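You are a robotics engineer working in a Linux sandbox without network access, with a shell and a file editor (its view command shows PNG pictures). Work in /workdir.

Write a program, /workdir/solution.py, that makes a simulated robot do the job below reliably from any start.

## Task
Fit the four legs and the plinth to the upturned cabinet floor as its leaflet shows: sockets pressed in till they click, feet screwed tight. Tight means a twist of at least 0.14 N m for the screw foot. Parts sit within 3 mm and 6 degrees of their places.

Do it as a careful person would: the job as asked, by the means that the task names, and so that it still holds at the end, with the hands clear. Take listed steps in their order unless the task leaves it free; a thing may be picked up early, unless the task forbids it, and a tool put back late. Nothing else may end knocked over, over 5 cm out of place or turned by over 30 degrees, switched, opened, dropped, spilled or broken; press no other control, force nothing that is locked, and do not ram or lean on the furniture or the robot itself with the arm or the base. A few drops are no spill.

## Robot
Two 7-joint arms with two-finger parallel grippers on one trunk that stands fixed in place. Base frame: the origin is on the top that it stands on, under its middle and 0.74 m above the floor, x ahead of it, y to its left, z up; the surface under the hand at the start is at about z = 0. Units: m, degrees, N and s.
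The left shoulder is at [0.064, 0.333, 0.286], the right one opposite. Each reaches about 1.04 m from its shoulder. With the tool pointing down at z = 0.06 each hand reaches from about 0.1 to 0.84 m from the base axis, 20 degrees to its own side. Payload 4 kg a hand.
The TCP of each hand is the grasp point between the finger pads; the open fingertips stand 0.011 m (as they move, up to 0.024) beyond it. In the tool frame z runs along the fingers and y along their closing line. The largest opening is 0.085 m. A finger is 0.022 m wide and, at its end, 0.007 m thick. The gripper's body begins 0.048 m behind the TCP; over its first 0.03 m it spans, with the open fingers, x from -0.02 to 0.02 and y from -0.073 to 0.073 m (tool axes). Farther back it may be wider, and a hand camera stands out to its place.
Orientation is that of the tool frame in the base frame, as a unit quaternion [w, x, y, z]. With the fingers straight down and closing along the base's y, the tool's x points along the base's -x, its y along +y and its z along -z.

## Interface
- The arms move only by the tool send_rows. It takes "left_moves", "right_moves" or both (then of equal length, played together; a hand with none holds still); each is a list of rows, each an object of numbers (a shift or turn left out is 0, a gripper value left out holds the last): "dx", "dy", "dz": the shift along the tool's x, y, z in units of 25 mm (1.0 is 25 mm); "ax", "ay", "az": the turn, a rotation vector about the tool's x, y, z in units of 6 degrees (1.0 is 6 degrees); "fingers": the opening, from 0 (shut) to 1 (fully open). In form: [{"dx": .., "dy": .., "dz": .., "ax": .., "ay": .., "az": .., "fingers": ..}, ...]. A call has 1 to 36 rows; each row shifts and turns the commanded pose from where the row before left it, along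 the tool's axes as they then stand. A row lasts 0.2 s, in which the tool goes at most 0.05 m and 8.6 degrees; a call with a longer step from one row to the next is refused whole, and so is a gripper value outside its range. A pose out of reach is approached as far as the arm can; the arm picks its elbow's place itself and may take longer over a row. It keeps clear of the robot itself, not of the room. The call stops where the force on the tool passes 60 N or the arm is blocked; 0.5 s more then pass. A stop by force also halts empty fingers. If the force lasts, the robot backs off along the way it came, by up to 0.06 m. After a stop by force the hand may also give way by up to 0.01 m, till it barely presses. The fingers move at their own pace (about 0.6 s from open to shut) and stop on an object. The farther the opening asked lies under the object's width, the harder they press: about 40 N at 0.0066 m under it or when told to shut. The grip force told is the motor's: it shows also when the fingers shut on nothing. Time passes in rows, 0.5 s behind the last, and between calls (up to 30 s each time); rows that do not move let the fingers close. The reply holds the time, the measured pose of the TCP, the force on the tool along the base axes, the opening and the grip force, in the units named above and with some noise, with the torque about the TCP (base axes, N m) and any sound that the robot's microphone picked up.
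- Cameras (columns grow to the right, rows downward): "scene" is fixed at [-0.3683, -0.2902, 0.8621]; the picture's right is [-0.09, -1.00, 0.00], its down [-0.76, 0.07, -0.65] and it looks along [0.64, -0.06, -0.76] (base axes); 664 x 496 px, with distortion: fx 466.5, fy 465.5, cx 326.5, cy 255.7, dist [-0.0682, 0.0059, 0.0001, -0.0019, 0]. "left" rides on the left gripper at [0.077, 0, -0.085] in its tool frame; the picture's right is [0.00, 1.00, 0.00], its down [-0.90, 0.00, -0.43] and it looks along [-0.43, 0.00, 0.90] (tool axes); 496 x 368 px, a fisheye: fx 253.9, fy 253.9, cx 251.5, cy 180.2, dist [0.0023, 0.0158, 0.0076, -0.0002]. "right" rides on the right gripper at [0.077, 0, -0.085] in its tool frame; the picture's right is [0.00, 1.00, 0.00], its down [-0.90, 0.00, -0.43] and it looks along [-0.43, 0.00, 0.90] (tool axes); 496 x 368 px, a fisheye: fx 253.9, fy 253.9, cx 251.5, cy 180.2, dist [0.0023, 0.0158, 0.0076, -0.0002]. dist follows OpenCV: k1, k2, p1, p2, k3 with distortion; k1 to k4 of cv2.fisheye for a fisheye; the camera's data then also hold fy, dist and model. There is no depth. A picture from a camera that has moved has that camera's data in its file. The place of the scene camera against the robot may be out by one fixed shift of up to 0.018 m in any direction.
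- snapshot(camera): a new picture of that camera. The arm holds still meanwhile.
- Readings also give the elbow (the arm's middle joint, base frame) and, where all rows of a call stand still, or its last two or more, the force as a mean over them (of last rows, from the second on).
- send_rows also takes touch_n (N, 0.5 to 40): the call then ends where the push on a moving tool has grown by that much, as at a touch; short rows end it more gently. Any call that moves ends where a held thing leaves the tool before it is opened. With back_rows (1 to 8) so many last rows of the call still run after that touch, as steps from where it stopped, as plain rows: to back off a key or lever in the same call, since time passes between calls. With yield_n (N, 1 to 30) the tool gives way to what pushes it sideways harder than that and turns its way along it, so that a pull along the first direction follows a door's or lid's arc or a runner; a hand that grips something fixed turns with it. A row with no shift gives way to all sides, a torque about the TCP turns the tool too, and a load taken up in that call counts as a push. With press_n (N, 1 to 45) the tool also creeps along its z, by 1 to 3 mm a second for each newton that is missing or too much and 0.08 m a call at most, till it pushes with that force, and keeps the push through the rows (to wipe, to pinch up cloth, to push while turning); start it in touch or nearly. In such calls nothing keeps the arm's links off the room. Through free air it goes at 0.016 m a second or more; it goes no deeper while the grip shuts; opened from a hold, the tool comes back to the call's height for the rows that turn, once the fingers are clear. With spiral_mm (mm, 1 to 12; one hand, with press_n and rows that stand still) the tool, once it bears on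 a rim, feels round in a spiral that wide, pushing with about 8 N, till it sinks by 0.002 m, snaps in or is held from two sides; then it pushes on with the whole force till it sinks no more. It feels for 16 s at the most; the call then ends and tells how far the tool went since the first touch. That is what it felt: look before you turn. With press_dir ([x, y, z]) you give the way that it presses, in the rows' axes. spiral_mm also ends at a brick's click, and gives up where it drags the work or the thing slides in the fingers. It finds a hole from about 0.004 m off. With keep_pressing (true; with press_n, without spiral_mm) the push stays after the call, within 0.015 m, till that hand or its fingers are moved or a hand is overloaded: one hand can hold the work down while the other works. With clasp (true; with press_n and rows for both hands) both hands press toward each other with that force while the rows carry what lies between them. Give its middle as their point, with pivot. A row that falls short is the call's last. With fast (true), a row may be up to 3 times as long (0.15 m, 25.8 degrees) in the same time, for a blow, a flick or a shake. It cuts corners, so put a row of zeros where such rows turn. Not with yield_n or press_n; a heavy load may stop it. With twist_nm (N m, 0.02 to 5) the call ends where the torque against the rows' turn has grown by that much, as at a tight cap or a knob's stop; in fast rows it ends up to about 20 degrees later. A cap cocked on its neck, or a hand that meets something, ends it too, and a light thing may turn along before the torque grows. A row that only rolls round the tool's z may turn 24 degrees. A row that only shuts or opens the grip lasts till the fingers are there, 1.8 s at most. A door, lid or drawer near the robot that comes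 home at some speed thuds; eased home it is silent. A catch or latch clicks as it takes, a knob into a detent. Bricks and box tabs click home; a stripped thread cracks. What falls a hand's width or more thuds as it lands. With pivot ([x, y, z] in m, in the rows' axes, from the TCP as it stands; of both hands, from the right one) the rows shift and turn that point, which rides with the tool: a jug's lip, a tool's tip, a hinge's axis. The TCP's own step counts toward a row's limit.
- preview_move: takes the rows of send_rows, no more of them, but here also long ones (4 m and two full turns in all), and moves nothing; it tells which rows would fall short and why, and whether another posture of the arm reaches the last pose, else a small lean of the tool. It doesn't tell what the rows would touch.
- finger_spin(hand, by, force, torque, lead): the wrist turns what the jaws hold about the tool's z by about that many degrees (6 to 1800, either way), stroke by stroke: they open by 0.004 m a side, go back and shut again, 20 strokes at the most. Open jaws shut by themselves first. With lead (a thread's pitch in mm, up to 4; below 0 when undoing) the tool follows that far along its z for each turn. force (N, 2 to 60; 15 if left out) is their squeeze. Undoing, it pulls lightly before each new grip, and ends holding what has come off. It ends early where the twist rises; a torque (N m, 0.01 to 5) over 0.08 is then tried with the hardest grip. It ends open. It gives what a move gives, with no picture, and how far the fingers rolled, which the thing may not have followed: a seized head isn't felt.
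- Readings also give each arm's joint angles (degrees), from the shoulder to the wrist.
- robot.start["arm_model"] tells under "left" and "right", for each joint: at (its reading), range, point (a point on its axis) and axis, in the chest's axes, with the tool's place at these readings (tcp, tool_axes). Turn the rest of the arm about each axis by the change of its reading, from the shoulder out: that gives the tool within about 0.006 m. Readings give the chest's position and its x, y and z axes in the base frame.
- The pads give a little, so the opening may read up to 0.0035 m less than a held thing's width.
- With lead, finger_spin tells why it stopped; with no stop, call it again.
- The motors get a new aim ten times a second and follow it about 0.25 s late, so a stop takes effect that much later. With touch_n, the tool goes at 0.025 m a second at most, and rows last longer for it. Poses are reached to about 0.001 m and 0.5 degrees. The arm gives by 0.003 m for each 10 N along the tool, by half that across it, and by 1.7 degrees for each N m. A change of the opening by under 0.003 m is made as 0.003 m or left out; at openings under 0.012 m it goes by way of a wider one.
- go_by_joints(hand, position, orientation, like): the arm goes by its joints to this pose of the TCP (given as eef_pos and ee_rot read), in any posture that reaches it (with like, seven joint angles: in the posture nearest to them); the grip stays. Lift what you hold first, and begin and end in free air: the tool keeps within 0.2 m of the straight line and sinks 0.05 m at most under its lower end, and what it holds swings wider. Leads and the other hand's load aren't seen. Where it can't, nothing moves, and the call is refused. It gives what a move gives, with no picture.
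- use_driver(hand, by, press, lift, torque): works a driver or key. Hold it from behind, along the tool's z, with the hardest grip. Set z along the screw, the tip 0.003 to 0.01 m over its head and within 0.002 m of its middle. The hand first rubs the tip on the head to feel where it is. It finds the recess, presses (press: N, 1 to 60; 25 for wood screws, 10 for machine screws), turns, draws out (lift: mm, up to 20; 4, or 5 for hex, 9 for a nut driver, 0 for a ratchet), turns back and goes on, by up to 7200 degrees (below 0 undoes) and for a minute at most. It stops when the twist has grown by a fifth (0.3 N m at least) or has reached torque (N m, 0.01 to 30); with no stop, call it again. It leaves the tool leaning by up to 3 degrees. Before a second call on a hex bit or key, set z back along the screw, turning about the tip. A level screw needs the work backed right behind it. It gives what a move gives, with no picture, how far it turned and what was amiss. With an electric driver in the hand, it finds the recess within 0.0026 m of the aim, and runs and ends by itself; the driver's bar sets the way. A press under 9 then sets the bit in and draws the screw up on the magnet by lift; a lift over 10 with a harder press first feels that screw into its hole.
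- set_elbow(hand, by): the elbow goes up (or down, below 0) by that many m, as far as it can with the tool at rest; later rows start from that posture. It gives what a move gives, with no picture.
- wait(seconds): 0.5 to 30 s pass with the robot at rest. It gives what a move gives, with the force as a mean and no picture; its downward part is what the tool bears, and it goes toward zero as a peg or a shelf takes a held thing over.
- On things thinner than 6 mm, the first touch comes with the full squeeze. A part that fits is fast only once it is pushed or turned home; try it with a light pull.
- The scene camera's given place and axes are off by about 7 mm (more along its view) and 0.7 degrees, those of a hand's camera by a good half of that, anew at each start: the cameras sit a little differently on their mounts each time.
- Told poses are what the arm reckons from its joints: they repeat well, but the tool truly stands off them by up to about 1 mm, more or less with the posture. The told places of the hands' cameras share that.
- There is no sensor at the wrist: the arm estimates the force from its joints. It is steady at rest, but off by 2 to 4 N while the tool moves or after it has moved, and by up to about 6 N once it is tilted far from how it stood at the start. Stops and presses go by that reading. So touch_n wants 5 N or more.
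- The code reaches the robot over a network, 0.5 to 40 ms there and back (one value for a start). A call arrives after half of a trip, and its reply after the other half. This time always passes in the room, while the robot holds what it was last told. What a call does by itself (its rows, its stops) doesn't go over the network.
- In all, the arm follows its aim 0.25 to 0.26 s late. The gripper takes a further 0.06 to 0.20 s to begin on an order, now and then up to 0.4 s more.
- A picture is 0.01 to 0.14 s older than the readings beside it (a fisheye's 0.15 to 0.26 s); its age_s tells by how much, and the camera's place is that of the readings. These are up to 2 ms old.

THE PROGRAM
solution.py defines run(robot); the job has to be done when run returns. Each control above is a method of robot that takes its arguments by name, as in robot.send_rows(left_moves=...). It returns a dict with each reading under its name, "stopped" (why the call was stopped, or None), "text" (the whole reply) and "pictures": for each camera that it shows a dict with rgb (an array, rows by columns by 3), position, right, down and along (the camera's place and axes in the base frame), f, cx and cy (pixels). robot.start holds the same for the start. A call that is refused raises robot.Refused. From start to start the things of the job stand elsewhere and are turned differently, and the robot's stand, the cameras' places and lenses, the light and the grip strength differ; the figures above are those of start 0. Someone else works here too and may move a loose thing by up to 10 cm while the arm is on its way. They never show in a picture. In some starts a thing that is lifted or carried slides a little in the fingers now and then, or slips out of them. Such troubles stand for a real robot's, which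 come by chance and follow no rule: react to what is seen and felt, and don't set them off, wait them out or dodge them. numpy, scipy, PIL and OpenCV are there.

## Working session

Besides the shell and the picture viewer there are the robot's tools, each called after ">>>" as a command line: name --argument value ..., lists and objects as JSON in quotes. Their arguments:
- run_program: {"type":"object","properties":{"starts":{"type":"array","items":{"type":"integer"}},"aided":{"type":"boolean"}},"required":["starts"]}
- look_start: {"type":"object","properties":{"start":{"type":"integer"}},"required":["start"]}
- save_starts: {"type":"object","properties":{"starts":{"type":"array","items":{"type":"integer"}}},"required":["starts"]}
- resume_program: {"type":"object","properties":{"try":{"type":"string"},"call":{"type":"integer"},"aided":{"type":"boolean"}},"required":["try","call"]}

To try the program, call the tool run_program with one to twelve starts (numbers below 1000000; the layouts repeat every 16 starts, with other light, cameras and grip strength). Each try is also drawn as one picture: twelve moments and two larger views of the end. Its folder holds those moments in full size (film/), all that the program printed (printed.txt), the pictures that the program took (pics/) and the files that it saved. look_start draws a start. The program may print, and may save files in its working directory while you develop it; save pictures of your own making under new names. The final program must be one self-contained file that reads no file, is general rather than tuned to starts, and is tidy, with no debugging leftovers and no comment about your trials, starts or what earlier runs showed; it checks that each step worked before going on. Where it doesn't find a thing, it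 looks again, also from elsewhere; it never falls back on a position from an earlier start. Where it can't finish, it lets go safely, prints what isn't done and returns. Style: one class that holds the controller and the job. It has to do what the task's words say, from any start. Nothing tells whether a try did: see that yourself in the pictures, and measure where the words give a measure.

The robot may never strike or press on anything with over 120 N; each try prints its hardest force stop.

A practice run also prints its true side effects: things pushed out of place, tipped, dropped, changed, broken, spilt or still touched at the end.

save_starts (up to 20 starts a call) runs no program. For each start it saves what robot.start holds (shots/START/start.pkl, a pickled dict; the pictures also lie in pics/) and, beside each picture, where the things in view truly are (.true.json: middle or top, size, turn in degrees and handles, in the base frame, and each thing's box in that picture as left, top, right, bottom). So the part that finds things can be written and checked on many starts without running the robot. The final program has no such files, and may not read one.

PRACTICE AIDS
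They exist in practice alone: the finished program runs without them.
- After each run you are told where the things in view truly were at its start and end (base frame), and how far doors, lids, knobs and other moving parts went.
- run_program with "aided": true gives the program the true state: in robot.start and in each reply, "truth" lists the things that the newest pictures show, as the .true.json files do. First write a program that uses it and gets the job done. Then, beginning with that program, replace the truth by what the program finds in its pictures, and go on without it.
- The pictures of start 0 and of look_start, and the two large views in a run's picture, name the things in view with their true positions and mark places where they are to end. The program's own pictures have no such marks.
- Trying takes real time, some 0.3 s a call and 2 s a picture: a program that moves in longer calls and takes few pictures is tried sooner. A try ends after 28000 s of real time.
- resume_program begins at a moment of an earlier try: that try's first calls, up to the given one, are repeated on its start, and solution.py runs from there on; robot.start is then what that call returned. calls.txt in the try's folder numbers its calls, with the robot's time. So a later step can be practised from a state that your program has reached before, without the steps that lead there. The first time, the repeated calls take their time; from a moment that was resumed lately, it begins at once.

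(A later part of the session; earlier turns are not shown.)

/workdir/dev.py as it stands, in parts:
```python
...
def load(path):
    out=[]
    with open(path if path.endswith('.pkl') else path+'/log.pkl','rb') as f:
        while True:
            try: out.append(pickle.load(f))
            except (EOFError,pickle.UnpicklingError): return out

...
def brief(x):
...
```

```bash
cd /workdir && for s in 8; do echo == $s; cut -c1-230 runs/013_start$s/trace.txt | grep -v -E "let_go|fetch|line_up [0-9]|insert|pick $" ; cat runs/013_start$s/printed.txt | cut -c1-200; done; ls runs/013_start8 | head -30; cat ds.py | head -70
```

```text
== 8
    0 #0    prepare 
    2 #2     locate_kit ->  
    4 #3     park ->  
   28 #21    calibrate_camera -> [view,view,view,view..] 
   33 #23    park ->  
   59 #41    calibrate_camera -> [view,view,view,view..] 
   59 #41    survey 
  133 #91     take_stock -> [[0.6519, -0.2844, 0.03]] missing ['plinth']
  171 #105    take_stock -> [] missing ['plinth']
  171 #105  fit socket 1 
  175 #106     grasp socket<[374.2, -567.0, 0.3] tilt0.6 yaw-66.8> grip(lean -10 h43 o53) right
  176 #108      confirm ->  q[0.82] err[ 0.1  0.1 -0.1] tilt 0.4/0 yaw 0.4
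  177 #109      set_fingers 0.0533 ->  F[0.1, 0.4, 1.2] M[-0.2, 0.25, 0.06] w53.3 z137.2 
  182 #111      advance 10 -> 0.0003463 F[-1.3, -2.2, 1.6] M[0.24, 0.01, 0.09] w53.3 z43.4 
  184 #112      set_fingers 0 ->  F[-1.1, -2.3, 1.8] M[0.26, 0.03, 0.1] w36.0 z43.5 
  198 #118     measure_grip view ->  q[0.71 0.35] moved [-0.4  0.2  0.4] rot [ 0.9 -0.5  0.4] err[-0.6 -1.  -0.7] tilt 1.1/1 yaw -0.3
  198 #118     mouth view socket 1 -> [0.2896, -0.283, 0.0271] q[]
  204 #122    advance -> 0.005335 F[-1.0, -0.4, -6.1] M[-0.16, -0.1, -0.24] w36.0 z64.7 the force on the tool changed by as much as w
  206 #123    press 45 2 -> heard: snap F[-4.4, -5.2, 44.8] M[-0.29, -0.01, -0.22] w36.0 z60.0 
  208 #124     set_fingers 0.0533 ->  F[-2.4, 0.6, 0.4] M[-0.28, -0.36, 0.03] w53.6 z59.9 
  210 #126  fit socket 0 
  211 #127     set_fingers 0.085 ->  F[-0.9, 0.7, 1.0] M[-0.23, -0.09, 0.07] w85.0 z137.8 
  215 #128     grasp socket<[662.3, -709.1, 13.2] tilt0.6 yaw118.4> grip(lean 10 h43 o53) right
  216 #130      confirm ->  q[0.85] err[ 0.5 -0.1 -0.6] tilt 0.2/0 yaw -0.4
  217 #131      set_fingers 0.0533 ->  F[-1.3, -0.3, 0.3] M[-0.19, -0.14, -0.17] w53.3 z136.9 
  222 #133      advance 10 -> 0.0005865 F[-0.5, 0.9, 0.9] M[-0.26, -0.04, 0.04] w53.3 z56.1 
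  223 #134      set_fingers 0 ->  F[0.2, -0.7, 0.6] M[0.0, 0.05, 0.01] w36.0 z56.4 
  226 #136     send_rows stopped in row 3 (right hand): the held thing left the tool; the commanded pose is now the measured one z154.7
  226 #136    !! pick a move was stopped: stopped in row 3 (right hand): the held thing left the tool; the commanded pose is now the measured one q []
  226 #136   recover 
  227 #137    search_near [0.6633, -0.7084, 0.1117] 
  228 #138     set_fingers 0.085 ->  F[-2.3, -0.5, 0.6] M[-0.02, -0.15, 0.02] w85.0 z175.0 
  246 #151     take_stock -> [] missing ['plinth']
  252 #153     grasp socket<[184.8, -370.5, 0.4] tilt0.4 yaw29.4> grip(lean -30 h42 o53) right
  253 #155      confirm ->  q[0.8] err[-0.6  1.2 -0.2] tilt 0.4/0 yaw 0.3
  254 #156      set_fingers 0.0533 ->  F[-1.6, -0.7, 0.9] M[-0.09, -0.46, -0.13] w53.3 z137.7 
  259 #158      advance 10 -> 0.000913 F[-2.3, -0.4, 1.1] M[-0.23, -0.36, -0.04] w53.3 z41.1 
  261 #159      set_fingers 0 ->  F[-2.3, -0.2, 1.5] M[-0.23, -0.37, -0.04] w36.0 z41.3 
  271 #165     measure_grip view ->  q[0.74 0.29] moved [-0.1  0.1 -0.6] rot [-0.1  0.9 -0.1] err[ 0.4  1.4 -0.3] tilt 1.1/0 yaw 0.1
  271 #165     mouth view socket 0 -> [0.4808, -0.4732, 0.0271] q[]
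  276 #169    advance -> 0.009365 F[0.5, -1.0, -0.2] M[-0.08, 0.13, 0.12] w36.0 z66.3 the force on the tool changed by as much as w
  279 #170    press 45 2 -> heard: snap F[-7.8, 1.7, 44.9] M[0.25, 0.14, 0.36] w36.0 z57.5 
  281 #171     set_fingers 0.0533 ->  F[-0.1, -1.7, 0.7] M[0.12, 0.05, 0.27] w52.7 z57.6 
  283 #173  fit socket 3 
  284 #174     set_fingers 0.085 ->  F[-0.3, -0.6, 0.1] M[-0.16, 0.04, 0.18] w85.0 z138.0 
  288 #175     grasp socket<[125.9, -254.5, 0.2] tilt0.5 yaw-40.6> grip(lean -30 h42 o53) right
  289 #177      confirm ->  q[0.89] err[-0.8 -0.2 -0.1] tilt 0.5/0 yaw 0.5
  290 #178      set_fingers 0.0533 ->  F[0.6, 0.1, 1.2] M[-0.07, 0.14, -0.17] w53.3 z138.0 
  296 #180      advance 10 -> 0.0005315 F[-0.9, 0.1, 1.9] M[-0.05, -0.13, -0.26] w53.3 z41.4 
  297 #181      set_fingers 0 ->  F[-1.0, 0.3, 2.2] M[-0.06, -0.13, -0.24] w36.0 z41.5 
  306 #187     measure_grip view ->  q[0.82 0.35] moved [-1.1  0.1  0.1] rot [-0.7  0.6  0.1] err[-0.6 -0.4  0.3] tilt 0.9/0 yaw 0.3
  306 #187     mouth view socket 3 -> [0.3714, -0.2016, 0.0271] q[]
  312 #191    advance -> 0.01147 F[-1.2, -1.3, 1.4] M[0.14, 0.08, -0.16] w36.0 z68.6 the force on the tool changed by as much as w
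  315 #192    press 45 2 ->  F[-5.7, -1.4, 45.5] M[-0.33, 0.35, -0.08] w36.0 z68.6 
  320 #193    press 45 -> the right tool went since the first touch: [-0.0025, -0.0018, -0.01] | heard: snap | stopped in row 5 (right hand): it sank and bears again, or is held from two sides; the commanded pose is now the me F[-
  321 #194     set_fingers 0.0533 ->  F[-0.1, -1.5, 0.9] M[-0.06, -0.05, -0.16] w54.0 z58.2 
  324 #196  fit socket 2 
  325 #197     set_fingers 0.085 ->  F[-0.8, 1.4, 1.2] M[-0.17, 0.0, -0.17] w84.8 z137.9 
  332 #199     grasp tube<[738.1, -660.0, 9.5] tilt0.1 yaw-2.5> grip(lean -20 h69 o50) right
  333 #201      confirm ->  q[0.85] err[ 0.4  0.  -0.2] tilt 0.3/0 yaw 0.3
  334 #202      set_fingers 0.0498 ->  F[-2.3, -1.5, -0.4] M[0.04, -0.22, -0.07] w50.0 z141.0 
  338 #204      advance 10 -> 0.0005476 F[-0.6, -0.6, -0.6] M[-0.14, 0.01, -0.12] w50.0 z78.9 
  340 #205      set_fingers 0 ->  F[-0.3, -0.7, -0.3] M[-0.12, 0.0, -0.15] w31.7 z79.1 
  342 #207    put_down 
  352 #209     advance 6 -> 0.01595 F[-1.4, -0.2, 1.9] M[0.01, -0.3, -0.06] w31.7 z70.1 the force on the tool changed by as much as w
  353 #210      set_fingers 0.0498 ->  F[-1.5, -0.6, 1.5] M[0.02, -0.3, -0.07] w49.7 z70.0 
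  357 #213     set_fingers 0.085 ->  F[0.1, -1.5, 1.1] M[0.12, 0.1, -0.18] w85.0 z137.8 
  360 #214     grasp tube<[495.2, -745.0, 0.6] tilt0.3 yaw-8.6> grip(lean -20 h69 o50) right
  360 #216      confirm ->  q[0.9] err[-0.3 -0.  -0. ] tilt 0.3/0 yaw -0.6
  362 #217      set_fingers 0.0498 ->  F[-1.8, -0.3, 1.9] M[0.03, -0.11, -0.18] w50.4 z137.5 
  366 #219      advance 10 -> 0.001089 F[-1.3, 0.3, 1.3] M[-0.18, 0.0, -0.12] w50.4 z69.5 
  367 #220      set_fingers 0 ->  F[-1.5, 0.5, 1.7] M[-0.22, -0.06, -0.11] w31.7 z69.5 
  370 #222    put_down 
  378 #224     advance 6 -> 0.01494 F[-1.0, 0.1, 1.2] M[-0.17, -0.04, -0.11] w31.7 z96.1 the force on the tool changed by as much as w
  378 #225      set_fingers 0.0498 ->  F[-0.7, 0.1, 0.7] M[-0.17, -0.06, -0.11] w50.4 z96.0 
  382 #228     set_fingers 0.085 ->  F[-0.6, 0.9, 2.0] M[-0.26, 0.06, -0.14] w85.0 z158.9 
  385 #229     grasp foot<[648.2, -584.7, 11.1] tilt0.3 yaw-42.4> grip(lean -0 h48 o72) right
  386 #231      confirm ->  q[0.9] err[0.3 0.2 0.1] tilt 0.4/0 yaw -0.4
  387 #232      set_fingers 0.0719 ->  F[-0.7, -0.9, 0.6] M[-0.09, 0.13, -0.01] w72.4 z136.3 
  391 #234      advance 10 -> 0.0006551 F[-2.0, -1.4, 1.6] M[-0.01, -0.09, 0.09] w72.4 z59.4 
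  393 #235      set_fingers 0 ->  F[-2.3, -0.3, 2.2] M[-0.09, -0.1, 0.07] w53.6 z59.5 
  396 #237    put_down 
  405 #239     advance 6 -> 0.01508 F[-0.9, 0.0, 1.0] M[-0.14, -0.19, -0.13] w53.6 z48.5 the force on the tool changed by as much as w
  406 #240      set_fingers 0.0719 ->  F[-0.6, 0.0, 0.5] M[-0.14, -0.19, -0.13] w72.0 z48.4 
  409 #243     set_fingers 0.085 ->  F[-1.6, 0.5, -0.1] M[-0.16, -0.18, -0.02] w85.0 z135.9 
  411 #244     grasp foot<[587.0, -523.6, 11.3] tilt0.3 yaw-42.3> grip(lean -0 h48 o72) right
  412 #246      confirm ->  q[0.89] err[-0.4 -0.3  0.1] tilt 0.2/0 yaw -0.1
  413 #247      set_fingers 0.0719 ->  F[0.1, 0.6, 0.4] M[-0.24, 0.13, 0.11] w72.4 z136.3 
  418 #249      advance 10 -> 0.001105 F[-1.3, -1.7, -0.2] M[0.1, -0.14, 0.13] w72.4 z59.4 
  419 #250      set_fingers 0 ->  F[0.3, -1.9, 0.6] M[0.26, 0.12, 0.05] w53.6 z60.1 
  422 #252    put_down 
  430 #254     advance 6 -> 0.01549 F[-1.7, -0.7, 1.7] M[0.05, -0.14, 0.17] w53.6 z57.9 the force on the tool changed by as much as w
  431 #255      set_fingers 0.0719 ->  F[-1.4, -0.7, 1.2] M[0.08, -0.15, 0.17] w72.0 z57.8 
  435 #258     set_fingers 0.085 ->  F[0.2, -1.0, 0.9] M[-0.09, 0.05, -0.17] w84.8 z135.6 
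  439 #260     grasp foot<[395.9, -580.4, 0.2] tilt0.1 yaw-59.7> grip(lean -0 h48 o72) right
  440 #262      confirm ->  q[0.86] err[-0.6  0.3 -0.1] tilt 0.2/0 yaw -0.4
  441 #263      set_fingers 0.0719 ->  F[-1.5, 0.1, 0.8] M[-0.19, -0.1, 0.02] w72.0 z135.9 
  446 #265      advance 10 -> 0.0008801 F[-1.4, 0.0, 2.3] M[-0.18, -0.13, 0.1] w72.0 z49.0 
  447 #266      set_fingers 0 ->  F[-1.4, -0.2, 2.3] M[-0.18, -0.14, 0.1] w52.7 z49.1 
  450 #268     send_rows stopped in row 3 (right hand): the held thing left the tool; the commanded pose is now the measured one z160.1
  450 #268    !! pick a move was stopped: stopped in row 3 (right hand): the held thing left the tool; the commanded pose is now the measured one q []
  450 #268   recover 
  450 #269    search_near [0.3954, -0.5808, 0.1118] 
  452 #270     set_fingers 0.085 ->  F[-0.5, -0.5, 0.5] M[-0.01, 0.07, 0.03] w85.0 z180.3 
  465 #282     take_stock -> [] missing ['plinth']
  470 #284     grasp tube<[310.9, -664.3, 0.4] tilt0.2 yaw-81.0> grip(lean -10 h69 o50) right
  471 #286      confirm ->  q[0.91]
  472 #287      set_fingers 0.0498 ->  F[-0.1, -0.9, 0.6] M[-0.21, 0.1, -0.1] w50.4 z137.1 
  476 #289      advance 10 -> 0.0001037 F[-0.9, 0.0, -0.9] M[-0.27, 0.16, -0.12] w50.4 z70.0 
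  478 #290      set_fingers 0 ->  F[-0.8, 0.1, -0.5] M[-0.27, 0.15, -0.13] w31.7 z70.0 
  480 #292    put_down 
  489 #294     advance 6 -> 0.0174 F[0.0, -1.9, 1.5] M[0.12, 0.18, -0.07] w31.7 z71.8 the force on the tool changed by as much as w
  491 #295      set_fingers 0.0498 ->  F[-1.6, -1.9, 0.8] M[0.14, -0.05, -0.06] w50.4 z71.9 
  495 #298     set_fingers 0.085 ->  F[-1.8, -0.7, 1.6] M[0.12, -0.14, -0.13] w85.0 z137.5 
  496 #299     grasp tube<[459.5, -645.2, 2.4] tilt0.4 yaw-79.8> grip(lean -10 h69 o50) right
  496 #301      confirm ->  q[0.89]
  498 #302      set_fingers 0.0498 ->  F[-0.9, -1.2, 0.5] M[0.19, -0.04, -0.13] w50.4 z137.5 
  502 #304      advance 10 -> 0.0009042 F[-1.4, -1.9, 1.5] M[0.21, -0.03, 0.07] w50.4 z70.3 
  502 #305      set_fingers 0 ->  F[-1.4, -1.9, 1.8] M[0.22, -0.06, 0.08] w31.7 z70.2 
  505 #307    put_down 
  512 #309     advance 6 -> 0.01571 F[-0.8, -1.6, 2.2] M[0.15, 0.12, -0.04] w31.7 z70.2 the force on the tool changed by as much as w
  513 #310      set_fingers 0.0498 ->  F[-0.7, -0.2, 2.1] M[-0.06, 0.08, -0.07] w50.4 z69.9 
  517 #313     set_fingers 0.085 ->  F[-0.5, -2.3, 3.5] M[0.37, 0.07, -0.11] w85.0 z137.2 
  518 #314     grasp tube<[460.2, -642.8, 0.8] tilt0.2 yaw-80.1> grip(lean -10 h69 o50) right
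  518 #316      confirm ->  q[0.89]
  520 #317      set_fingers 0.0498 ->  F[-0.7, -0.5, 2.0] M[-0.05, 0.02, -0.07] w50.4 z137.0 
  524 #319      advance 10 -> 0.0006808 F[-0.2, -0.5, 2.7] M[0.09, 0.05, -0.01] w50.4 z70.7 
  525 #320      set_fingers 0 ->  F[0.8, 0.5, 1.7] M[-0.04, 0.23, -0.19] w31.7 z70.3 
  528 #322    put_down 
  532 #324     advance 6 -> 0.0757 F[-1.9, -0.6, 1.5] M[0.13, -0.11, 0.07] w0.0 z130.2 the held thing left the tool; the commanded p
  533 #325      set_fingers 0.0498 ->  F[-1.8, -0.6, 1.5] M[0.12, -0.1, 0.06] w50.4 z130.1 
  537 #328     set_fingers 0.085 ->  F[0.5, -0.1, 0.7] M[0.08, 0.16, -0.1] w85.0 z194.1 
  538 #329     grasp tube<[460.0, -643.8, 60.8] tilt0.2 yaw-80.1> grip(lean -20 h69 o50) right
  539 #331      !! confirm the tube is not where it was q [0.02]
  539 #331   recover 
  540 #332    search_near [0.46, -0.644, 0.1033] 
  555 #344     take_stock -> [] missing ['plinth']
  562 #346     grasp tube<[423.1, -745.3, 16.2] tilt89.9 yaw-133.8> grip(lean -90 h62 o50) right
  563 #348      confirm ->  q[0.83]
  564 #349      set_fingers 0.0498 ->  F[-0.1, -1.9, 2.5] M[0.01, 0.11, -0.12] w50.4 z141.5 
  570 #351      advance 10 -> 0.0004295 F[-0.9, -2.0, 1.0] M[0.22, 0.08, -0.17] w50.4 z29.4 
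  571 #352      set_fingers 0 ->  F[0.1, -1.4, 1.8] M[0.13, 0.18, -0.18] w32.0 z30.3 
  573 #354    put_down 
  581 #356     advance 6 -> 0.01462 F[-0.5, -1.6, 0.4] M[0.24, -0.08, -0.09] w31.7 z30.1 the force on the tool changed by as much as w
  582 #357      set_fingers 0.0498 ->  F[-1.2, -1.1, 1.0] M[0.19, -0.14, -0.09] w50.4 z31.2 
  586 #360     set_fingers 0.085 ->  F[-1.5, -0.4, 0.6] M[-0.1, -0.13, 0.0] w85.0 z135.8 
  589 #361     grasp tube<[438.9, -607.1, 15.7] tilt89.9 yaw150.0> grip(lean -70 h67 o50) right
  590 #363      confirm ->  q[0.83]
  591 #364      set_fingers 0.0498 ->  F[-0.3, -1.0, 2.2] M[-0.21, -0.18, 0.03] w50.4 z137.9 
  597 #366      advance 10 -> 0.0006251 F[-0.6, -0.8, 1.7] M[-0.09, 0.04, 0.18] w50.4 z29.2 
  598 #367      set_fingers 0 ->  F[-0.6, -0.6, 2.0] M[-0.14, 0.04, 0.21] w31.7 z29.4 
  601 #369    put_down 
  617 #372     advance 6 -> 0.01496 F[-0.4, -1.9, 2.3] M[-0.54, 0.1, 0.4] w31.7 z94.0 the force on the tool changed by as much as w
  618 #373      set_fingers 0.0498 ->  F[-0.3, -1.6, 1.9] M[-0.53, 0.11, 0.4] w50.4 z93.9 
  622 #376     set_fingers 0.085 ->  F[-1.0, -1.4, 1.5] M[-0.35, 0.0, 0.24] w85.0 z188.3 
  625 #377     grasp tube<[481.1, -325.7, 27.0] tilt0.2 yaw-0.0> grip(lean -20 h69 o50) right
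  626 #379      confirm ->  q[0.83]
  627 #380      set_fingers 0.0498 ->  F[-0.6, -1.0, 1.7] M[-0.23, -0.09, 0.13] w50.4 z158.4 
  631 #382      advance 10 -> 0.0007243 F[0.5, -1.8, 2.8] M[0.08, 0.03, 0.11] w50.4 z97.5 
  633 #383      set_fingers 0 ->  F[-1.1, -0.6, 0.0] M[-0.1, -0.25, 0.0] w32.0 z97.2 
  635 #385    put_down 
  641 #387     advance 6 -> 0.01611 F[-0.9, -0.5, 3.0] M[-0.29, -0.12, 0.21] w32.0 z97.2 the force on the tool changed by as much as w
  642 #388      set_fingers 0.0498 ->  F[-0.7, -0.2, 2.2] M[-0.3, -0.14, 0.21] w50.4 z97.1 
  646 #391     set_fingers 0.085 ->  F[-1.2, -0.9, 1.1] M[-0.15, -0.16, -0.1] w85.0 z159.2 
  647 #392     grasp tube<[481.1, -327.2, 28.1] tilt0.3 yaw0.1> grip(lean -20 h69 o50) right
  648 #394      confirm ->  q[0.83]
  650 #395      set_fingers 0.0498 ->  F[-0.6, -1.3, 1.6] M[-0.11, -0.05, -0.01] w50.4 z160.0 
  653 #397      advance 10 -> 0.0005544 F[-2.1, 0.1, 0.6] M[-0.15, -0.22, 0.05] w50.4 z97.1 
  655 #398      set_fingers 0 ->  F[-2.3, 0.2, 0.6] M[-0.17, -0.27, 0.03] w32.0 z97.3 
  657 #400    put_down 
  663 #402     advance 6 -> 0.01624 F[-2.6, -1.6, 1.3] M[0.07, -0.29, 0.06] w32.0 z97.4 the force on the tool changed by as much as w
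  664 #403      set_fingers 0.0498 ->  F[-2.5, -1.6, 0.7] M[0.08, -0.34, 0.05] w50.4 z97.3 
  669 #406     set_fingers 0.085 ->  F[-0.3, 0.6, 2.5] M[-0.47, 0.05, 0.11] w85.0 z159.9 
  669 #407     grasp tube<[480.6, -326.0, 28.3] tilt0.2 yaw0.1> grip(lean -20 h69 o50) right
  670 #409      confirm ->  q[0.85]
  672 #410      set_fingers 0.0498 ->  F[-0.2, 0.7, 1.6] M[-0.45, 0.06, 0.16] w50.4 z159.9 
  675 #412      advance 10 -> 0.0005777 F[0.0, -0.6, 1.6] M[-0.05, -0.12, 0.15] w50.4 z97.1 
  676 #413      set_fingers 0 ->  F[-0.8, -0.1, 0.9] M[-0.2, -0.25, 0.14] w32.0 z97.0 
  679 #415    put_down 
  685 #417     advance 6 -> 0.01598 F[-2.8, -0.3, 0.8] M[-0.16, -0.31, -0.08] w32.0 z97.1 the force on the tool changed by as much as w
  686 #418      set_fingers 0.0498 ->  F[-2.4, -0.3, 0.4] M[-0.17, -0.31, -0.08] w50.4 z97.0 
< truncated lines 183-283 >
...1, 0.0, 0.4] M[-0.11, -0.31, -0.01] w32.0 z97.4 the force on the tool changed by as much as w
  929 #585      set_fingers 0.0498 ->  F[-2.0, 0.1, -0.1] M[-0.12, -0.33, -0.02] w50.4 z97.2 
  933 #588     set_fingers 0.085 ->  F[-0.4, -2.6, 0.5] M[0.12, -0.16, -0.04] w85.0 z159.4 
  934 #589     grasp tube<[480.1, -325.6, 28.3] tilt0.1 yaw-0.3> grip(lean -20 h69 o50) right
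  935 #591      confirm ->  q[0.83]
  936 #592      set_fingers 0.0498 ->  F[-1.9, -2.1, -0.1] M[0.11, -0.31, -0.11] w50.4 z159.1 
  940 #594      advance 10 -> 0.0007453 F[-1.5, -0.5, 1.3] M[-0.13, -0.25, 0.03] w50.4 z96.6 
  942 #595      set_fingers 0 ->  F[-1.2, -0.6, 1.5] M[-0.11, -0.25, 0.03] w32.0 z96.9 
  944 #597    put_down 
  950 #599     advance 6 -> 0.01604 F[-1.8, -1.6, 1.7] M[0.11, -0.14, -0.14] w32.0 z97.2 the force on the tool changed by as much as w
  951 #600      set_fingers 0.0498 ->  F[-1.7, -1.6, 1.4] M[0.11, -0.16, -0.15] w50.4 z97.1 
  955 #603     set_fingers 0.085 ->  F[-1.9, -2.1, 0.6] M[0.13, -0.19, -0.04] w85.0 z158.8 
  956 #604     grasp tube<[480.4, -325.4, 28.1] tilt0.1 yaw0.1> grip(lean -20 h69 o50) right
  957 #606      confirm ->  q[0.83]
  958 #607      set_fingers 0.0498 ->  F[0.3, -2.3, -0.5] M[0.32, 0.12, 0.04] w50.4 z159.8 
  962 #609      advance 10 -> 0.0008801 F[-1.4, -3.3, -1.0] M[0.34, -0.37, 0.21] w50.4 z96.6 
  964 #610      set_fingers 0 ->  F[-1.1, -1.8, -0.2] M[0.11, -0.24, 0.21] w32.0 z96.9 
  966 #612    put_down 
  972 #614     advance 6 -> 0.01605 F[-0.8, -2.0, 2.2] M[0.03, -0.01, 0.08] w32.0 z97.2 the force on the tool changed by as much as w
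  973 #615      set_fingers 0.0498 ->  F[-0.6, -1.8, 1.6] M[0.03, -0.04, 0.07] w50.4 z97.1 
  977 #618     set_fingers 0.085 ->  F[-0.5, -0.8, -0.6] M[0.07, -0.03, 0.02] w85.0 z159.6 
  978 #619     grasp tube<[481.3, -325.0, 28.1] tilt0.2 yaw-0.1> grip(lean -20 h69 o50) right
  979 #621      confirm ->  q[0.81]
  980 #622      set_fingers 0.0498 ->  F[-0.6, -0.7, -1.4] M[0.08, -0.07, 0.04] w50.4 z159.3 
  984 #624      advance 10 -> 0.0009031 F[-1.8, -2.0, -0.1] M[0.14, -0.38, 0.08] w50.4 z98.0 
  985 #625      set_fingers 0 ->  F[-2.1, -1.6, -0.5] M[0.1, -0.44, 0.03] w32.0 z98.3 
  988 #627    put_down 
  993 #629     advance 6 -> 0.01715 F[-1.7, -2.8, 0.5] M[0.38, -0.3, -0.01] w32.0 z98.3 the force on the tool changed by as much as w
  995 #630      set_fingers 0.0498 ->  F[-1.6, -1.9, 0.2] M[0.21, -0.32, -0.01] w50.4 z98.1 
  999 #633     set_fingers 0.085 ->  F[-0.9, -2.4, -1.4] M[0.35, -0.07, -0.1] w85.0 z160.7 
 1000 #634     grasp tube<[480.0, -325.2, 29.2] tilt0.0 yaw-0.1> grip(lean -20 h69 o50) right
 1000 #636      confirm ->  q[0.82]
 1002 #637      set_fingers 0.0498 ->  F[-0.6, -2.5, -1.0] M[0.34, -0.08, -0.05] w50.4 z160.7 
 1006 #639      advance 10 -> 0.001202 F[-2.4, -1.8, -0.7] M[0.08, -0.32, -0.06] w50.4 z97.2 
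 1007 #640      set_fingers 0 ->  F[-1.9, -2.0, -0.6] M[0.1, -0.26, -0.04] w32.0 z97.2 
 1009 #642    put_down 
 1015 #644     advance 6 -> 0.01584 F[-3.6, -3.8, 2.5] M[0.33, -0.34, -0.11] w32.0 z97.0 the force on the tool changed by as much as w
 1016 #645      set_fingers 0.0498 ->  F[-3.4, -3.8, 1.9] M[0.35, -0.36, -0.11] w50.4 z96.9 
 1018 #647   recover 
 1020 #649     set_fingers 0.085 ->  F[-2.9, -2.0, 1.6] M[0.03, -0.61, -0.27] w85.0 z179.3 
 1021 #650     grasp tube<[480.7, -325.0, 27.9] tilt0.0 yaw-0.1> grip(lean -20 h69 o50) right
 1022 #652      confirm ->  q[0.83]
 1024 #653      set_fingers 0.0498 ->  F[-2.7, -2.1, 0.5] M[0.18, -0.29, 0.01] w50.4 z159.4 
 1028 #655      advance 10 -> 0.0008645 F[-1.8, -0.5, -0.3] M[-0.04, -0.27, 0.16] w50.4 z95.9 
 1029 #656      set_fingers 0 ->  F[-1.9, -0.7, 0.0] M[-0.02, -0.29, 0.15] w32.0 z96.1 
 1031 #658    put_down 
 1037 #660     advance 6 -> 0.01494 F[-1.0, -2.1, -0.3] M[0.22, -0.01, 0.16] w32.0 z96.1 the force on the tool changed by as much as w
 1038 #661      set_fingers 0.0498 ->  F[-0.8, -2.0, -0.6] M[0.22, -0.01, 0.17] w50.4 z96.0 
 1042 #664     set_fingers 0.085 ->  F[-1.9, -1.6, -0.4] M[0.15, -0.35, 0.0] w85.0 z158.2 
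 1043 #665     grasp tube<[480.3, -325.2, 27.0] tilt0.1 yaw0.3> grip(lean -20 h69 o50) right
 1044 #667      confirm ->  q[0.82]
 1045 #668      set_fingers 0.0498 ->  F[-1.8, -2.1, 0.3] M[0.23, -0.21, 0.01] w50.4 z158.4 
 1049 #670      advance 10 -> 0.001198 F[-1.7, -2.3, -0.8] M[0.3, -0.3, 0.0] w50.4 z96.0 
 1050 #671      set_fingers 0 ->  F[-1.7, -2.4, -0.6] M[0.31, -0.3, 0.0] w32.0 z96.2 
 1053 #673    put_down 
 1058 #675     advance 6 -> 0.01534 F[-1.8, -0.4, 1.5] M[-0.21, -0.11, -0.05] w32.0 z96.5 the force on the tool changed by as much as w
 1060 #676      set_fingers 0.0498 ->  F[-1.7, -0.1, 1.1] M[-0.23, -0.14, -0.06] w50.4 z96.4 
 1063 #679     set_fingers 0.085 ->  F[-0.9, -1.7, 0.0] M[0.25, -0.13, -0.17] w85.0 z159.3 
 1064 #680     grasp tube<[480.6, -324.9, 27.4] tilt0.1 yaw-0.3> grip(lean -20 h69 o50) right
 1065 #682      confirm ->  q[0.82]
 1066 #683      set_fingers 0.0498 ->  F[-1.0, -1.6, 0.1] M[0.24, -0.15, -0.18] w50.4 z159.2 
 1070 #685      advance 10 -> 0.000999 F[-0.1, -1.5, 1.1] M[0.16, -0.17, -0.02] w50.4 z97.4 
 1072 #686      set_fingers 0 ->  F[0.0, -1.5, 1.5] M[0.21, -0.17, -0.01] w32.0 z97.3 
 1074 #688    put_down 
 1080 #690     advance 6 -> 0.01676 F[-1.4, -3.4, 2.2] M[0.24, -0.23, 0.0] w32.0 z97.9 the force on the tool changed by as much as w
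 1081 #691      set_fingers 0.0498 ->  F[-1.3, -3.5, 1.6] M[0.24, -0.26, -0.01] w50.4 z97.8 
 1085 #694     set_fingers 0.085 ->  F[-0.9, -2.0, 0.5] M[-0.01, -0.14, 0.03] w85.0 z160.0 
 1086 #695     grasp tube<[480.6, -324.5, 28.8] tilt0.1 yaw-0.2> grip(lean -20 h69 o50) right
 1087 #697      confirm ->  q[0.82]
 1088 #698      set_fingers 0.0498 ->  F[-1.7, -0.9, 1.1] M[-0.16, -0.2, 0.06] w50.4 z160.0 
 1092 #700      advance 10 -> 0.0005932 F[-0.6, -0.8, 2.0] M[-0.01, -0.15, -0.02] w50.4 z97.7 
 1093 #701      set_fingers 0 ->  F[-0.3, -0.8, 2.3] M[-0.01, -0.15, -0.01] w32.0 z97.9 
 1096 #703    put_down 
 1101 #705     advance 6 -> 0.01677 F[-2.9, -0.7, 2.5] M[0.11, -0.47, -0.07] w32.0 z97.9 the force on the tool changed by as much as w
 1102 #706      set_fingers 0.0498 ->  F[-2.7, -0.5, 1.9] M[0.1, -0.49, -0.07] w50.4 z97.8 
 1106 #709     set_fingers 0.085 ->  F[-1.0, 0.2, 0.4] M[-0.2, -0.03, -0.1] w85.0 z159.9 
 1107 #710     grasp tube<[480.3, -324.5, 28.8] tilt0.2 yaw-0.1> grip(lean -20 h69 o50) right
 1108 #712      confirm ->  q[0.81]
 1109 #713      set_fingers 0.0498 ->  F[-0.8, 0.1, -0.5] M[-0.16, 0.0, -0.1] w50.4 z160.2 
 1113 #715      advance 10 -> 0.001044 F[-2.9, -2.0, -0.1] M[-0.01, -0.32, -0.13] w50.4 z96.8 
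 1115 #716      set_fingers 0 ->  F[-2.7, -1.6, 0.4] M[-0.03, -0.31, -0.12] w32.0 z96.9 
 1117 #718    put_down 
 1123 #720     advance 6 -> 0.01586 F[-3.1, -0.9, 0.4] M[0.23, -0.32, -0.05] w32.0 z97.0 the force on the tool changed by as much as w
 1124 #721      set_fingers 0.0498 ->  F[-3.0, -0.9, 0.1] M[0.24, -0.34, -0.05] w50.4 z97.0 
 1126 #723   recover 
 1129 #725     set_fingers 0.085 ->  F[0.0, -0.6, 1.2] M[-0.09, -0.03, -0.16] w85.0 z179.6 
 1130 #726     grasp tube<[480.2, -324.5, 27.9] tilt0.2 yaw0.1> grip(lean -20 h69 o50) right
 1131 #728      confirm ->  q[0.83]
 1132 #729      set_fingers 0.0498 ->  F[-0.6, -0.6, 0.1] M[-0.01, -0.1, -0.14] w50.4 z159.6 
 1136 #731      advance 10 -> 0.0004635 F[-1.4, -1.1, 1.7] M[-0.05, -0.36, 0.18] w50.4 z97.2 
 1137 #732      set_fingers 0 ->  F[-0.9, -2.1, 0.3] M[0.13, -0.26, 0.06] w32.0 z97.0 
 1139 #734    put_down 
 1145 #736     advance 6 -> 0.01576 F[-1.7, -0.5, 1.5] M[-0.22, -0.15, 0.05] w32.0 z96.9 the force on the tool changed by as much as w
 1146 #737      set_fingers 0.0498 ->  F[-1.4, -0.4, 1.0] M[-0.21, -0.14, 0.05] w50.4 z96.8 
 1151 #740     set_fingers 0.085 ->  F[-0.5, -1.5, -0.3] M[0.01, -0.12, -0.22] w85.0 z159.0 
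 1152 #741     grasp tube<[479.5, -326.0, 27.8] tilt0.3 yaw0.1> grip(lean -20 h69 o50) right
 1152 #743      confirm ->  q[0.84]
 1154 #744      set_fingers 0.0498 ->  F[-0.3, -2.7, -0.3] M[0.19, -0.06, -0.1] w50.4 z159.1 
 1158 #746      advance 10 -> 0.0005367 F[-0.8, -2.1, 0.0] M[0.31, -0.04, 0.07] w50.4 z97.4 
 1159 #747      set_fingers 0 ->  F[-0.8, -2.0, 0.4] M[0.3, -0.06, 0.06] w32.0 z97.7 
 1162 #749    put_down 
 1167 #751     advance 6 -> 0.01624 F[-0.8, -2.1, 2.5] M[0.07, -0.01, 0.14] w32.0 z97.4 the force on the tool changed by as much as w
 1168 #752      set_fingers 0.0498 ->  F[-0.5, -2.1, 2.0] M[0.06, -0.01, 0.14] w50.4 z97.4 
 1173 #755     set_fingers 0.085 ->  F[0.0, -2.9, 1.2] M[0.26, 0.09, -0.07] w85.0 z160.0 
 1174 #756     grasp tube<[480.8, -325.4, 28.3] tilt0.1 yaw0.2> grip(lean -20 h69 o50) right
 1175 #758      confirm ->  q[0.83]
 1176 #759      set_fingers 0.0498 ->  F[0.0, -2.8, 1.2] M[0.25, 0.08, -0.07] w50.4 z160.1 
 1180 #761      advance 10 -> 0.0009558 F[-0.4, -2.6, 1.4] M[0.16, -0.15, -0.07] w50.4 z96.6 
 1181 #762      set_fingers 0 ->  F[-0.4, -2.6, 1.7] M[0.16, -0.12, -0.07] w32.0 z96.9 
 1183 #764    put_down 
 1189 #766     advance 6 -> 0.01586 F[-4.0, -1.7, 1.5] M[0.01, -0.5, -0.29] w32.0 z97.0 the force on the tool changed by as much as w
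 1190 #767      set_fingers 0.0498 ->  F[-3.6, -1.5, 1.2] M[0.0, -0.5, -0.28] w50.4 z96.9 
 1194 #770     set_fingers 0.085 ->  F[-1.9, 0.6, 0.1] M[-0.28, -0.21, -0.23] w85.0 z159.5 
 1195 #771     grasp tube<[480.0, -324.9, 27.9] tilt0.1 yaw0.2> grip(lean -20 h69 o50) right
 1196 #773      confirm ->  q[0.82]
 1197 #774      set_fingers 0.0498 ->  F[-1.5, -0.7, 0.0] M[-0.08, -0.2, -0.22] w50.4 z159.3 
 1201 #776      advance 10 -> 0.0008143 F[-1.1, -1.0, -0.8] M[0.11, -0.33, -0.16] w50.4 z96.0 
 1202 #777      set_fingers 0 ->  F[0.1, 0.0, 0.9] M[-0.08, -0.09, -0.11] w32.0 z96.4 
 1205 #779    put_down 
 1211 #781     advance 6 -> 0.01544 F[-1.3, -0.7, 1.4] M[0.04, -0.13, -0.03] w32.0 z96.6 the force on the tool changed by as much as w
 1212 #782      set_fingers 0.0498 ->  F[-1.5, 0.1, 0.1] M[-0.05, -0.21, -0.06] w50.4 z96.5 
 1216 #785     set_fingers 0.085 ->  F[-0.6, -0.4, -0.3] M[0.17, -0.18, -0.16] w85.0 z158.4 
 1216 #786     grasp tube<[480.6, -325.2, 27.5] tilt0.1 yaw0.2> grip(lean -20 h69 o50) right
 1217 #788      confirm ->  q[0.83]
 1218 #789      set_fingers 0.0498 ->  F[-1.6, 0.7, 0.3] M[-0.09, -0.25, -0.17] w50.4 z159.3 
 1222 #791      advance 10 -> 0.000563 F[-1.9, -1.3, -0.2] M[0.05, -0.22, -0.19] w50.4 z97.1 
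 1223 #792      set_fingers 0 ->  F[-1.3, -1.3, 0.5] M[0.04, -0.17, -0.17] w32.0 z97.4 
 1226 #794    put_down 
 1232 #796     advance 6 -> 0.01664 F[-2.5, -1.9, 0.7] M[0.13, -0.37, 0.05] w32.0 z97.8 the force on the tool changed by as much as w
 1233 #797      set_fingers 0.0498 ->  F[-2.3, -1.8, 0.1] M[0.13, -0.39, 0.03] w50.4 z97.6 
 1235 #799   recover 
 1236 #800  !! fit a socket could not be fitted q []
 1237 #801  park ->  
 1237 #801  END wall 2816 cpu 94
Trying again with the socket, as a move was stopped: stopped in row 3 (right hand): the held thing left the tool; the commanded pose is now the measured one
Trying again with the socket, as a move was stopped: stopped in row 3 (right hand): the held thing left the tool; the commanded pose is now the measured one
Trying again with the socket, as the tube is not where it was
Trying again with the socket, as there is no way to take hold of a socket
Trying again with the socket, as there is no way to take hold of a socket
Trying again with the socket, as there is no way to take hold of a socket
Trying again with the socket, as there is no way to take hold of a socket
Trying again with the socket, as there is no way to take hold of a socket
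Trying again with the socket, as there is no way to take hold of a socket
Giving up, as a socket could not be fitted
calls.txt
film
film.png
fits.pkl
log.pkl
pics
printed.txt
solution.py
state_105.pkl
state_126.pkl
state_173.pkl
state_196.pkl
trace.txt
import pickle,glob,numpy as np,cv2
import dev,fitter
from fitter import *
class R:
    Refused=Exception
def dataset(run,state=None):
    calls=dev.load(run); r=R(); r.start=calls[0][2]
    f=LegFitter(r); st=state or pickle.load(open(run+'/state.pkl','rb'))
    f.mounts=st['mounts']; f.kit=st['kit']; f.panel=st['panel']; views=[]; T={}
    for n,(name,k,rep) in enumerate(calls):
        if isinstance(rep,str): continue
        f.readings.update(rep)
        for t in rep.get('truth',[]): T[(t['name'],tuple(t.get('centre',[0])))]=t
        if name=='snapshot':
            f.hand=k['camera']; v=f.make_view(rep['pictures'][k['camera']],k['camera']); v.call=n; v.truth=rep.get('truth'); views.append(v)
    return f,views,list(T.values())
KN={'leg socket':'socket','leg tube':'tube','screw foot':'foot','plinth board':'plinth'}
def runs(): return sorted(glob.glob('/workdir/runs/00[89]_start*')+glob.glob('/workdir/runs/010_start*'),key=lambda s:int(s.split('start')[1]))
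H={'socket':.038,'tube':.085,'foot':.047,'plinth':.075}
def true_pose(t):
    k=KN[t['name']]
    return k,shift(np.array(t['centre'])-Z*H[k]/2)@turn(Z,t['yaw'])
def draw(view,things,g=0.7):
    S=3
    im=cv2.resize((255*(np.clip(view.rgb,0,255)/255)**g*(0.6+0.4*view.free[...,None])).astype(np.uint8),None,fx=S,fy=S,interpolation=cv2.INTER_CUBIC)
    for k,P,*_ in things:
        pts,d,s,o=visible_edges(view,k,P,[])
        if not len(pts): continue
        for p,oo in zip(project(view,carry(P,pts)),o):
            cv2.circle(im,tuple(int(x) for x in np.round((p+.5)*S-.5)),1,(255,0,0) if oo else (255,255,0),-1)
    return im
def crop(view,k,P,r=0.06,size=240,things=None):
    im=draw(view,things or [(k,P)]); c=carry(P,np.mean(bounds(SOLIDS[k]),0)[None])[0]
    px=(project(view,c[None])[0]*3).astype(int); R=int(r/norm(c-view.pose[:3,3])*254*3)
    im=cv2.copyMakeBorder(im,2000,2000,2000,2000,0)[px[1]+2000-R:px[1]+2000+R,px[0]+2000-R:px[0]+2000+R]
    return cv2.resize(im,(size,size),interpolation=cv2.INTER_AREA)
def compare(k,P,T):
    c=carry(P,np.mean(bounds(SOLIDS[k]),0)[None])[0]
    t=min([t for t in T if t['name'] in KN],key=lambda t:norm(c-t['centre']))
    per={'socket':180,'tube':90,'foot':1,'plinth':360}[k]
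    yaw=np.degrees(np.arctan2(P[1,0],P[0,0])); dy=(yaw-t['yaw']+per/2)%per-per/2
    return KN[t['name']],(c-t['centre'])*1000,angle(P[:3,2],Z),t['tilt'],dy,t
def old_views(run,names,f=None):
    if f is None:
        r=R(); r.start=pickle.load(open('/workdir/shots/0/start.pkl','rb')); f=LegFitter(r)
    V=[]
    for n in names:
        d=pickle.load(open(f'/workdir/runs/{run}/snap_{n}.pkl','rb')); f.readings.update(d); h=list(d['pictures'])[0]
        v=f.make_view(d['pictures'][h],h); v.truth=d.get('truth'); v.width=f.opening(h); V.append(v)
    return f,V
def old_setup():
    f,V=old_views('006_start0',[f'cr{i}' for i in range(7)])
    m,P,c,e=calibrate(V,f.mounts['right'],shift([.4174,-.347,0])@turn(Z,-45)); f.mounts['right']=m; f.kit=f.panel=P
    _,W=old_views('006_start0',[f'cl{i}' for i in range(6)],f); f.mounts['left']=calibrate(W,f.mounts['left'],P)[0]
    f.bal=colour_balance([seen_from(v,m) for v in V],P)
    return f
```

View /workdir/runs/013_start8/film.png

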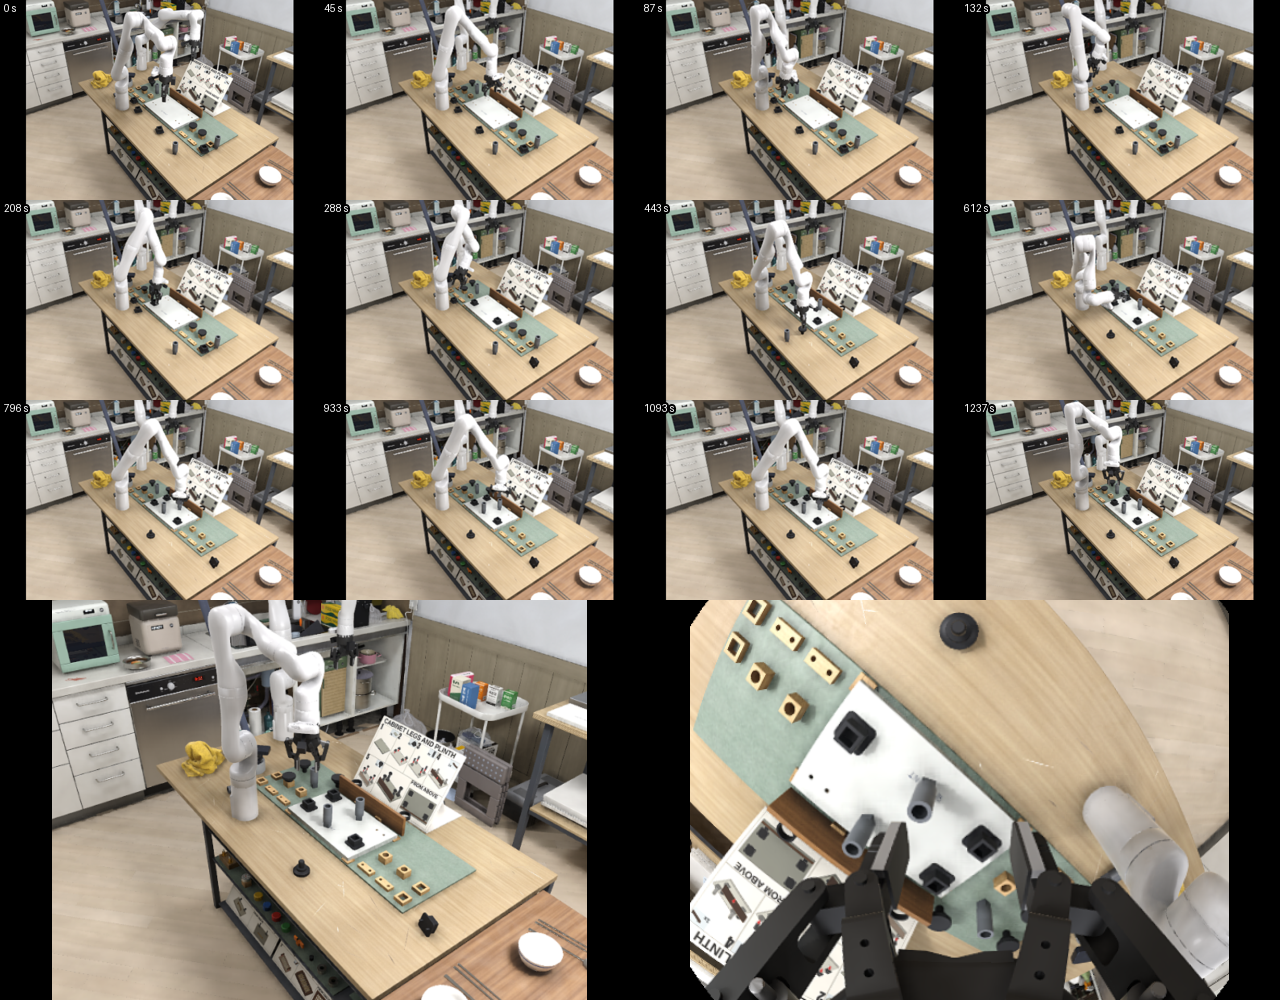

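```bash
cd /workdir && cat p1.py | head -60; python3 - <<'E'
import pickle,dev
from dev import *
st=pickle.load(open('runs/013_start8/state_196.pkl','rb'))
for t in st['things']: print(brief(t),t.leg)
E
cut -c1-200 runs/013_start6/trace.txt | grep -v -E "set_fingers|let_go|fetch|line_up [0-9]|insert|pick $|advance|confirm ->" | head -70
```

```text
from ds import *
import sys,time
def world(n):
    r=R(); r.start=pickle.load(open(f'/workdir/shots/{n}/start.pkl','rb')); f=LegFitter(r)
    f.kit,W=pickle.load(open(f'v/world{n}.pkl','rb')); f.panel=f.kit
    f.things=[SimpleNamespace(kind=k,pose=P,failures=[],leg=None) for k,P,q in W]
    f.readings['left_joint angles']=[1.6,-2.0,31.2,105.8,0.9,75.6,134.4]
    return f
SEAT={'socket':.017,'tube':.035,'foot':.1085}; RISE={'socket':.025,'tube':.035,'foot':.027}
if __name__=='__main__':
  for n in map(int,sys.argv[1:]):
    f=world(n); t0=time.time(); out=[]
    for kind in ('socket','tube','plinth','foot'):
        for leg in ((1,0,3,2) if kind!='plinth' else (0,)):
            seat=f.panel@shift([*LEGS[leg],SEAT[kind]] if kind!='plinth' else [0,-.091,.027])
            loose=[t for t in f.things if t.kind==kind and t.leg is None]
            o=next(f.pick_options(loose,[seat],[0],RISE.get(kind,.07)),None); note=''
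            if o is None:
                o=next(f.pick_options(loose,[f.panel@shift([0,.01,PANEL_TOP])],[0],.02),None); note='STAGE '
            if o is None:
                t=loose[0]; out.append(f'\n   FAIL {kind} leg{leg} '+str([(t.pose[:3,3].round(3).tolist(),round(angle(t.pose[:3,2],Z))) for t in loose])+'\n')
            else:
                (t,tu,w),q=o; f.readings['right_joint angles']=q; G=grips(kind); g=G.poses[tu,w]
                lean=np.degrees(np.arctan2(g[2,0],-g[2,2]))
                out.append(f'{note}{kind[0]}{leg}:{lean:.0f}/{angle((t.pose@g)[:3,2],-Z):.0f}({G.toll[w]:.0f})')
            t.leg=leg; t.pose=seat
    print(n,'%.0fs'%(time.time()-t0),' '.join(out),flush=True)
foot<[220.1, 2.7, 8.9] tilt0.4 yaw15.8> None
foot<[179.1, -115.0, 11.1] tilt0.3 yaw103.9> None
foot<[587.0, -523.6, 11.3] tilt0.3 yaw-42.3> None
foot<[648.2, -584.7, 11.1] tilt0.3 yaw-42.4> None
tube<[495.2, -745.0, 0.6] tilt0.3 yaw-8.6> None
tube<[19.9, -152.9, 16.5] tilt89.9 yaw-53.0> None
socket<[370.9, -201.8, 17.1] tilt0.0 yaw-44.9> 3
tube<[738.1, -660.0, 9.5] tilt0.1 yaw-2.5> None
socket<[289.6, -283.2, 17.1] tilt0.0 yaw-44.9> 1
tube<[279.8, -107.9, 9.0] tilt0.2 yaw-53.4> None
socket<[480.8, -473.9, 17.1] tilt0.0 yaw-44.9> 0
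socket<[706.9, -808.5, 28.1] tilt73.7 yaw120.3> None
    0 #0    prepare 
    2 #2     locate_kit ->  
    4 #3     park ->  
   28 #21    calibrate_camera -> [view,view,view,view..] 
   32 #23    park ->  
   58 #41    calibrate_camera -> [view,view,view,view..] 
   58 #41    survey 
  136 #92     take_stock -> [[0.0935, -0.1982, 0.03],[0.672, -0.3049, 0.03]] missing ['socket', 'plinth']
  174 #104    take_stock -> [] missing ['socket', 'plinth']
  196 #118    take_stock -> [[0.0932, -0.1972, 0.03]] missing ['socket', 'plinth']
  196 #118  fit socket 1 
  200 #120     grasp socket<[203.4, 2.7, 9.5] tilt0.2 yaw176.2> grip(lean -10 h43 o53) right
  210 #127     send_rows stopped in row 4 (right hand): the held thing left the tool; the commanded pose is now the measured one z78.2
  210 #127    !! pick a move was stopped: stopped in row 4 (right hand): the held thing left the tool; the commanded pose is now the measured one q []
  210 #127   recover 
  211 #128    search_near [0.2032, 0.0028, 0.0352] 
  228 #141     take_stock -> [] missing ['socket', 'plinth']
  233 #142     grasp socket<[202.8, 3.0, 9.5] tilt0.0 yaw-3.0> grip(lean 10 h43 o53) right
  251 #154     measure_grip view ->  q[0.69 0.3 ] moved [-0.7 -0.3 -0.2] rot [-0.5 -0.9 -0.6] err[-0.1 -0.7  0.5] tilt 1.5/1 yaw 0.5
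  251 #154     !! mouth the holes are not in sight q []
  251 #154   recover 
  258 #159     measure_grip view ->  q[0.7  0.31] moved [ 0.1  0.1 -0.1] rot [ 1.1 -0.2  0.4] err[-0.6 -0.4  0.7] tilt 0.7/1 yaw 0.4
  258 #159     !! mouth the holes are not in sight q []
  258 #159   recover 
  259 #160   put_down 
  271 #167     grasp socket<[480.3, -326.6, 27.9] tilt0.3 yaw-60.0> grip(lean 10 h43 o53) right
  287 #179     measure_grip view ->  q[0.7 0.3] moved [-0.3 -0.3 -1.7] rot [ 0.7 -1.7  0.5] err[-0.1 -0.1  0.7] tilt 2.1/2 yaw -0.3
  287 #179     mouth view socket 1 -> [0.2895, -0.2833, 0.0271] q[]
  295 #184    press 45 2 -> heard: snap F[-1.7, -2.6, 44.5] M[0.28, 0.4, 0.1] w35.8 z58.2 
  298 #187  fit socket 0 
  302 #189     grasp socket<[432.4, -589.5, 0.6] tilt0.5 yaw76.2> grip(lean -0 h40 o53) right
  320 #201     measure_grip view ->  q[0.64 0.31] moved [-0.2 -0.1  0.6] rot [1.2 1.1 0.8] err[ 0.  -0.7  0.1] tilt 1.4/1 yaw -1.0
  320 #201     !! mouth the holes are not in sight q []
  320 #201   recover 
  326 #206     measure_grip view ->  q[0.65 0.32] moved [ 0.  -0.2 -0.1] rot [-2.9 -0.1 -1.3] err[ 0.1 -0.3 -0.1] tilt 2.8/2 yaw 0.3
  326 #206     mouth view socket 0 -> [0.4804, -0.4739, 0.0271] q[]
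  334 #211    press 45 2 -> heard: snap F[-10.0, -0.7, 43.4] M[0.44, 0.16, 0.4] w36.5 z57.1 
  338 #214  fit socket 3 
  342 #216     grasp socket<[589.8, -642.3, 11.7] tilt0.7 yaw134.9> grip(lean -0 h40 o53) right
  360 #228     measure_grip view ->  q[0.69 0.29] moved [-0.4 -0.1  0.6] rot [0.5 0.2 1.2] err[ 0.2 -0.5 -0.3] tilt 0.6/1 yaw -1.2
  360 #228     mouth view socket 3 -> [0.3707, -0.202, 0.0271] q[]
  369 #233    press 45 2 -> heard: snap F[-8.0, -5.4, 46.0] M[0.04, 0.34, -0.09] w35.8 z57.4 
  373 #236  fit socket 2 
  373 #236    survey 
  514 #339     take_stock -> [[0.9705, -0.8372, 0.03],[0.7041, -1.0446, 0.03]] missing ['plinth']
  540 #354     take_stock -> [] missing ['plinth']
  540 #354      END wall 1073 cpu 40
```

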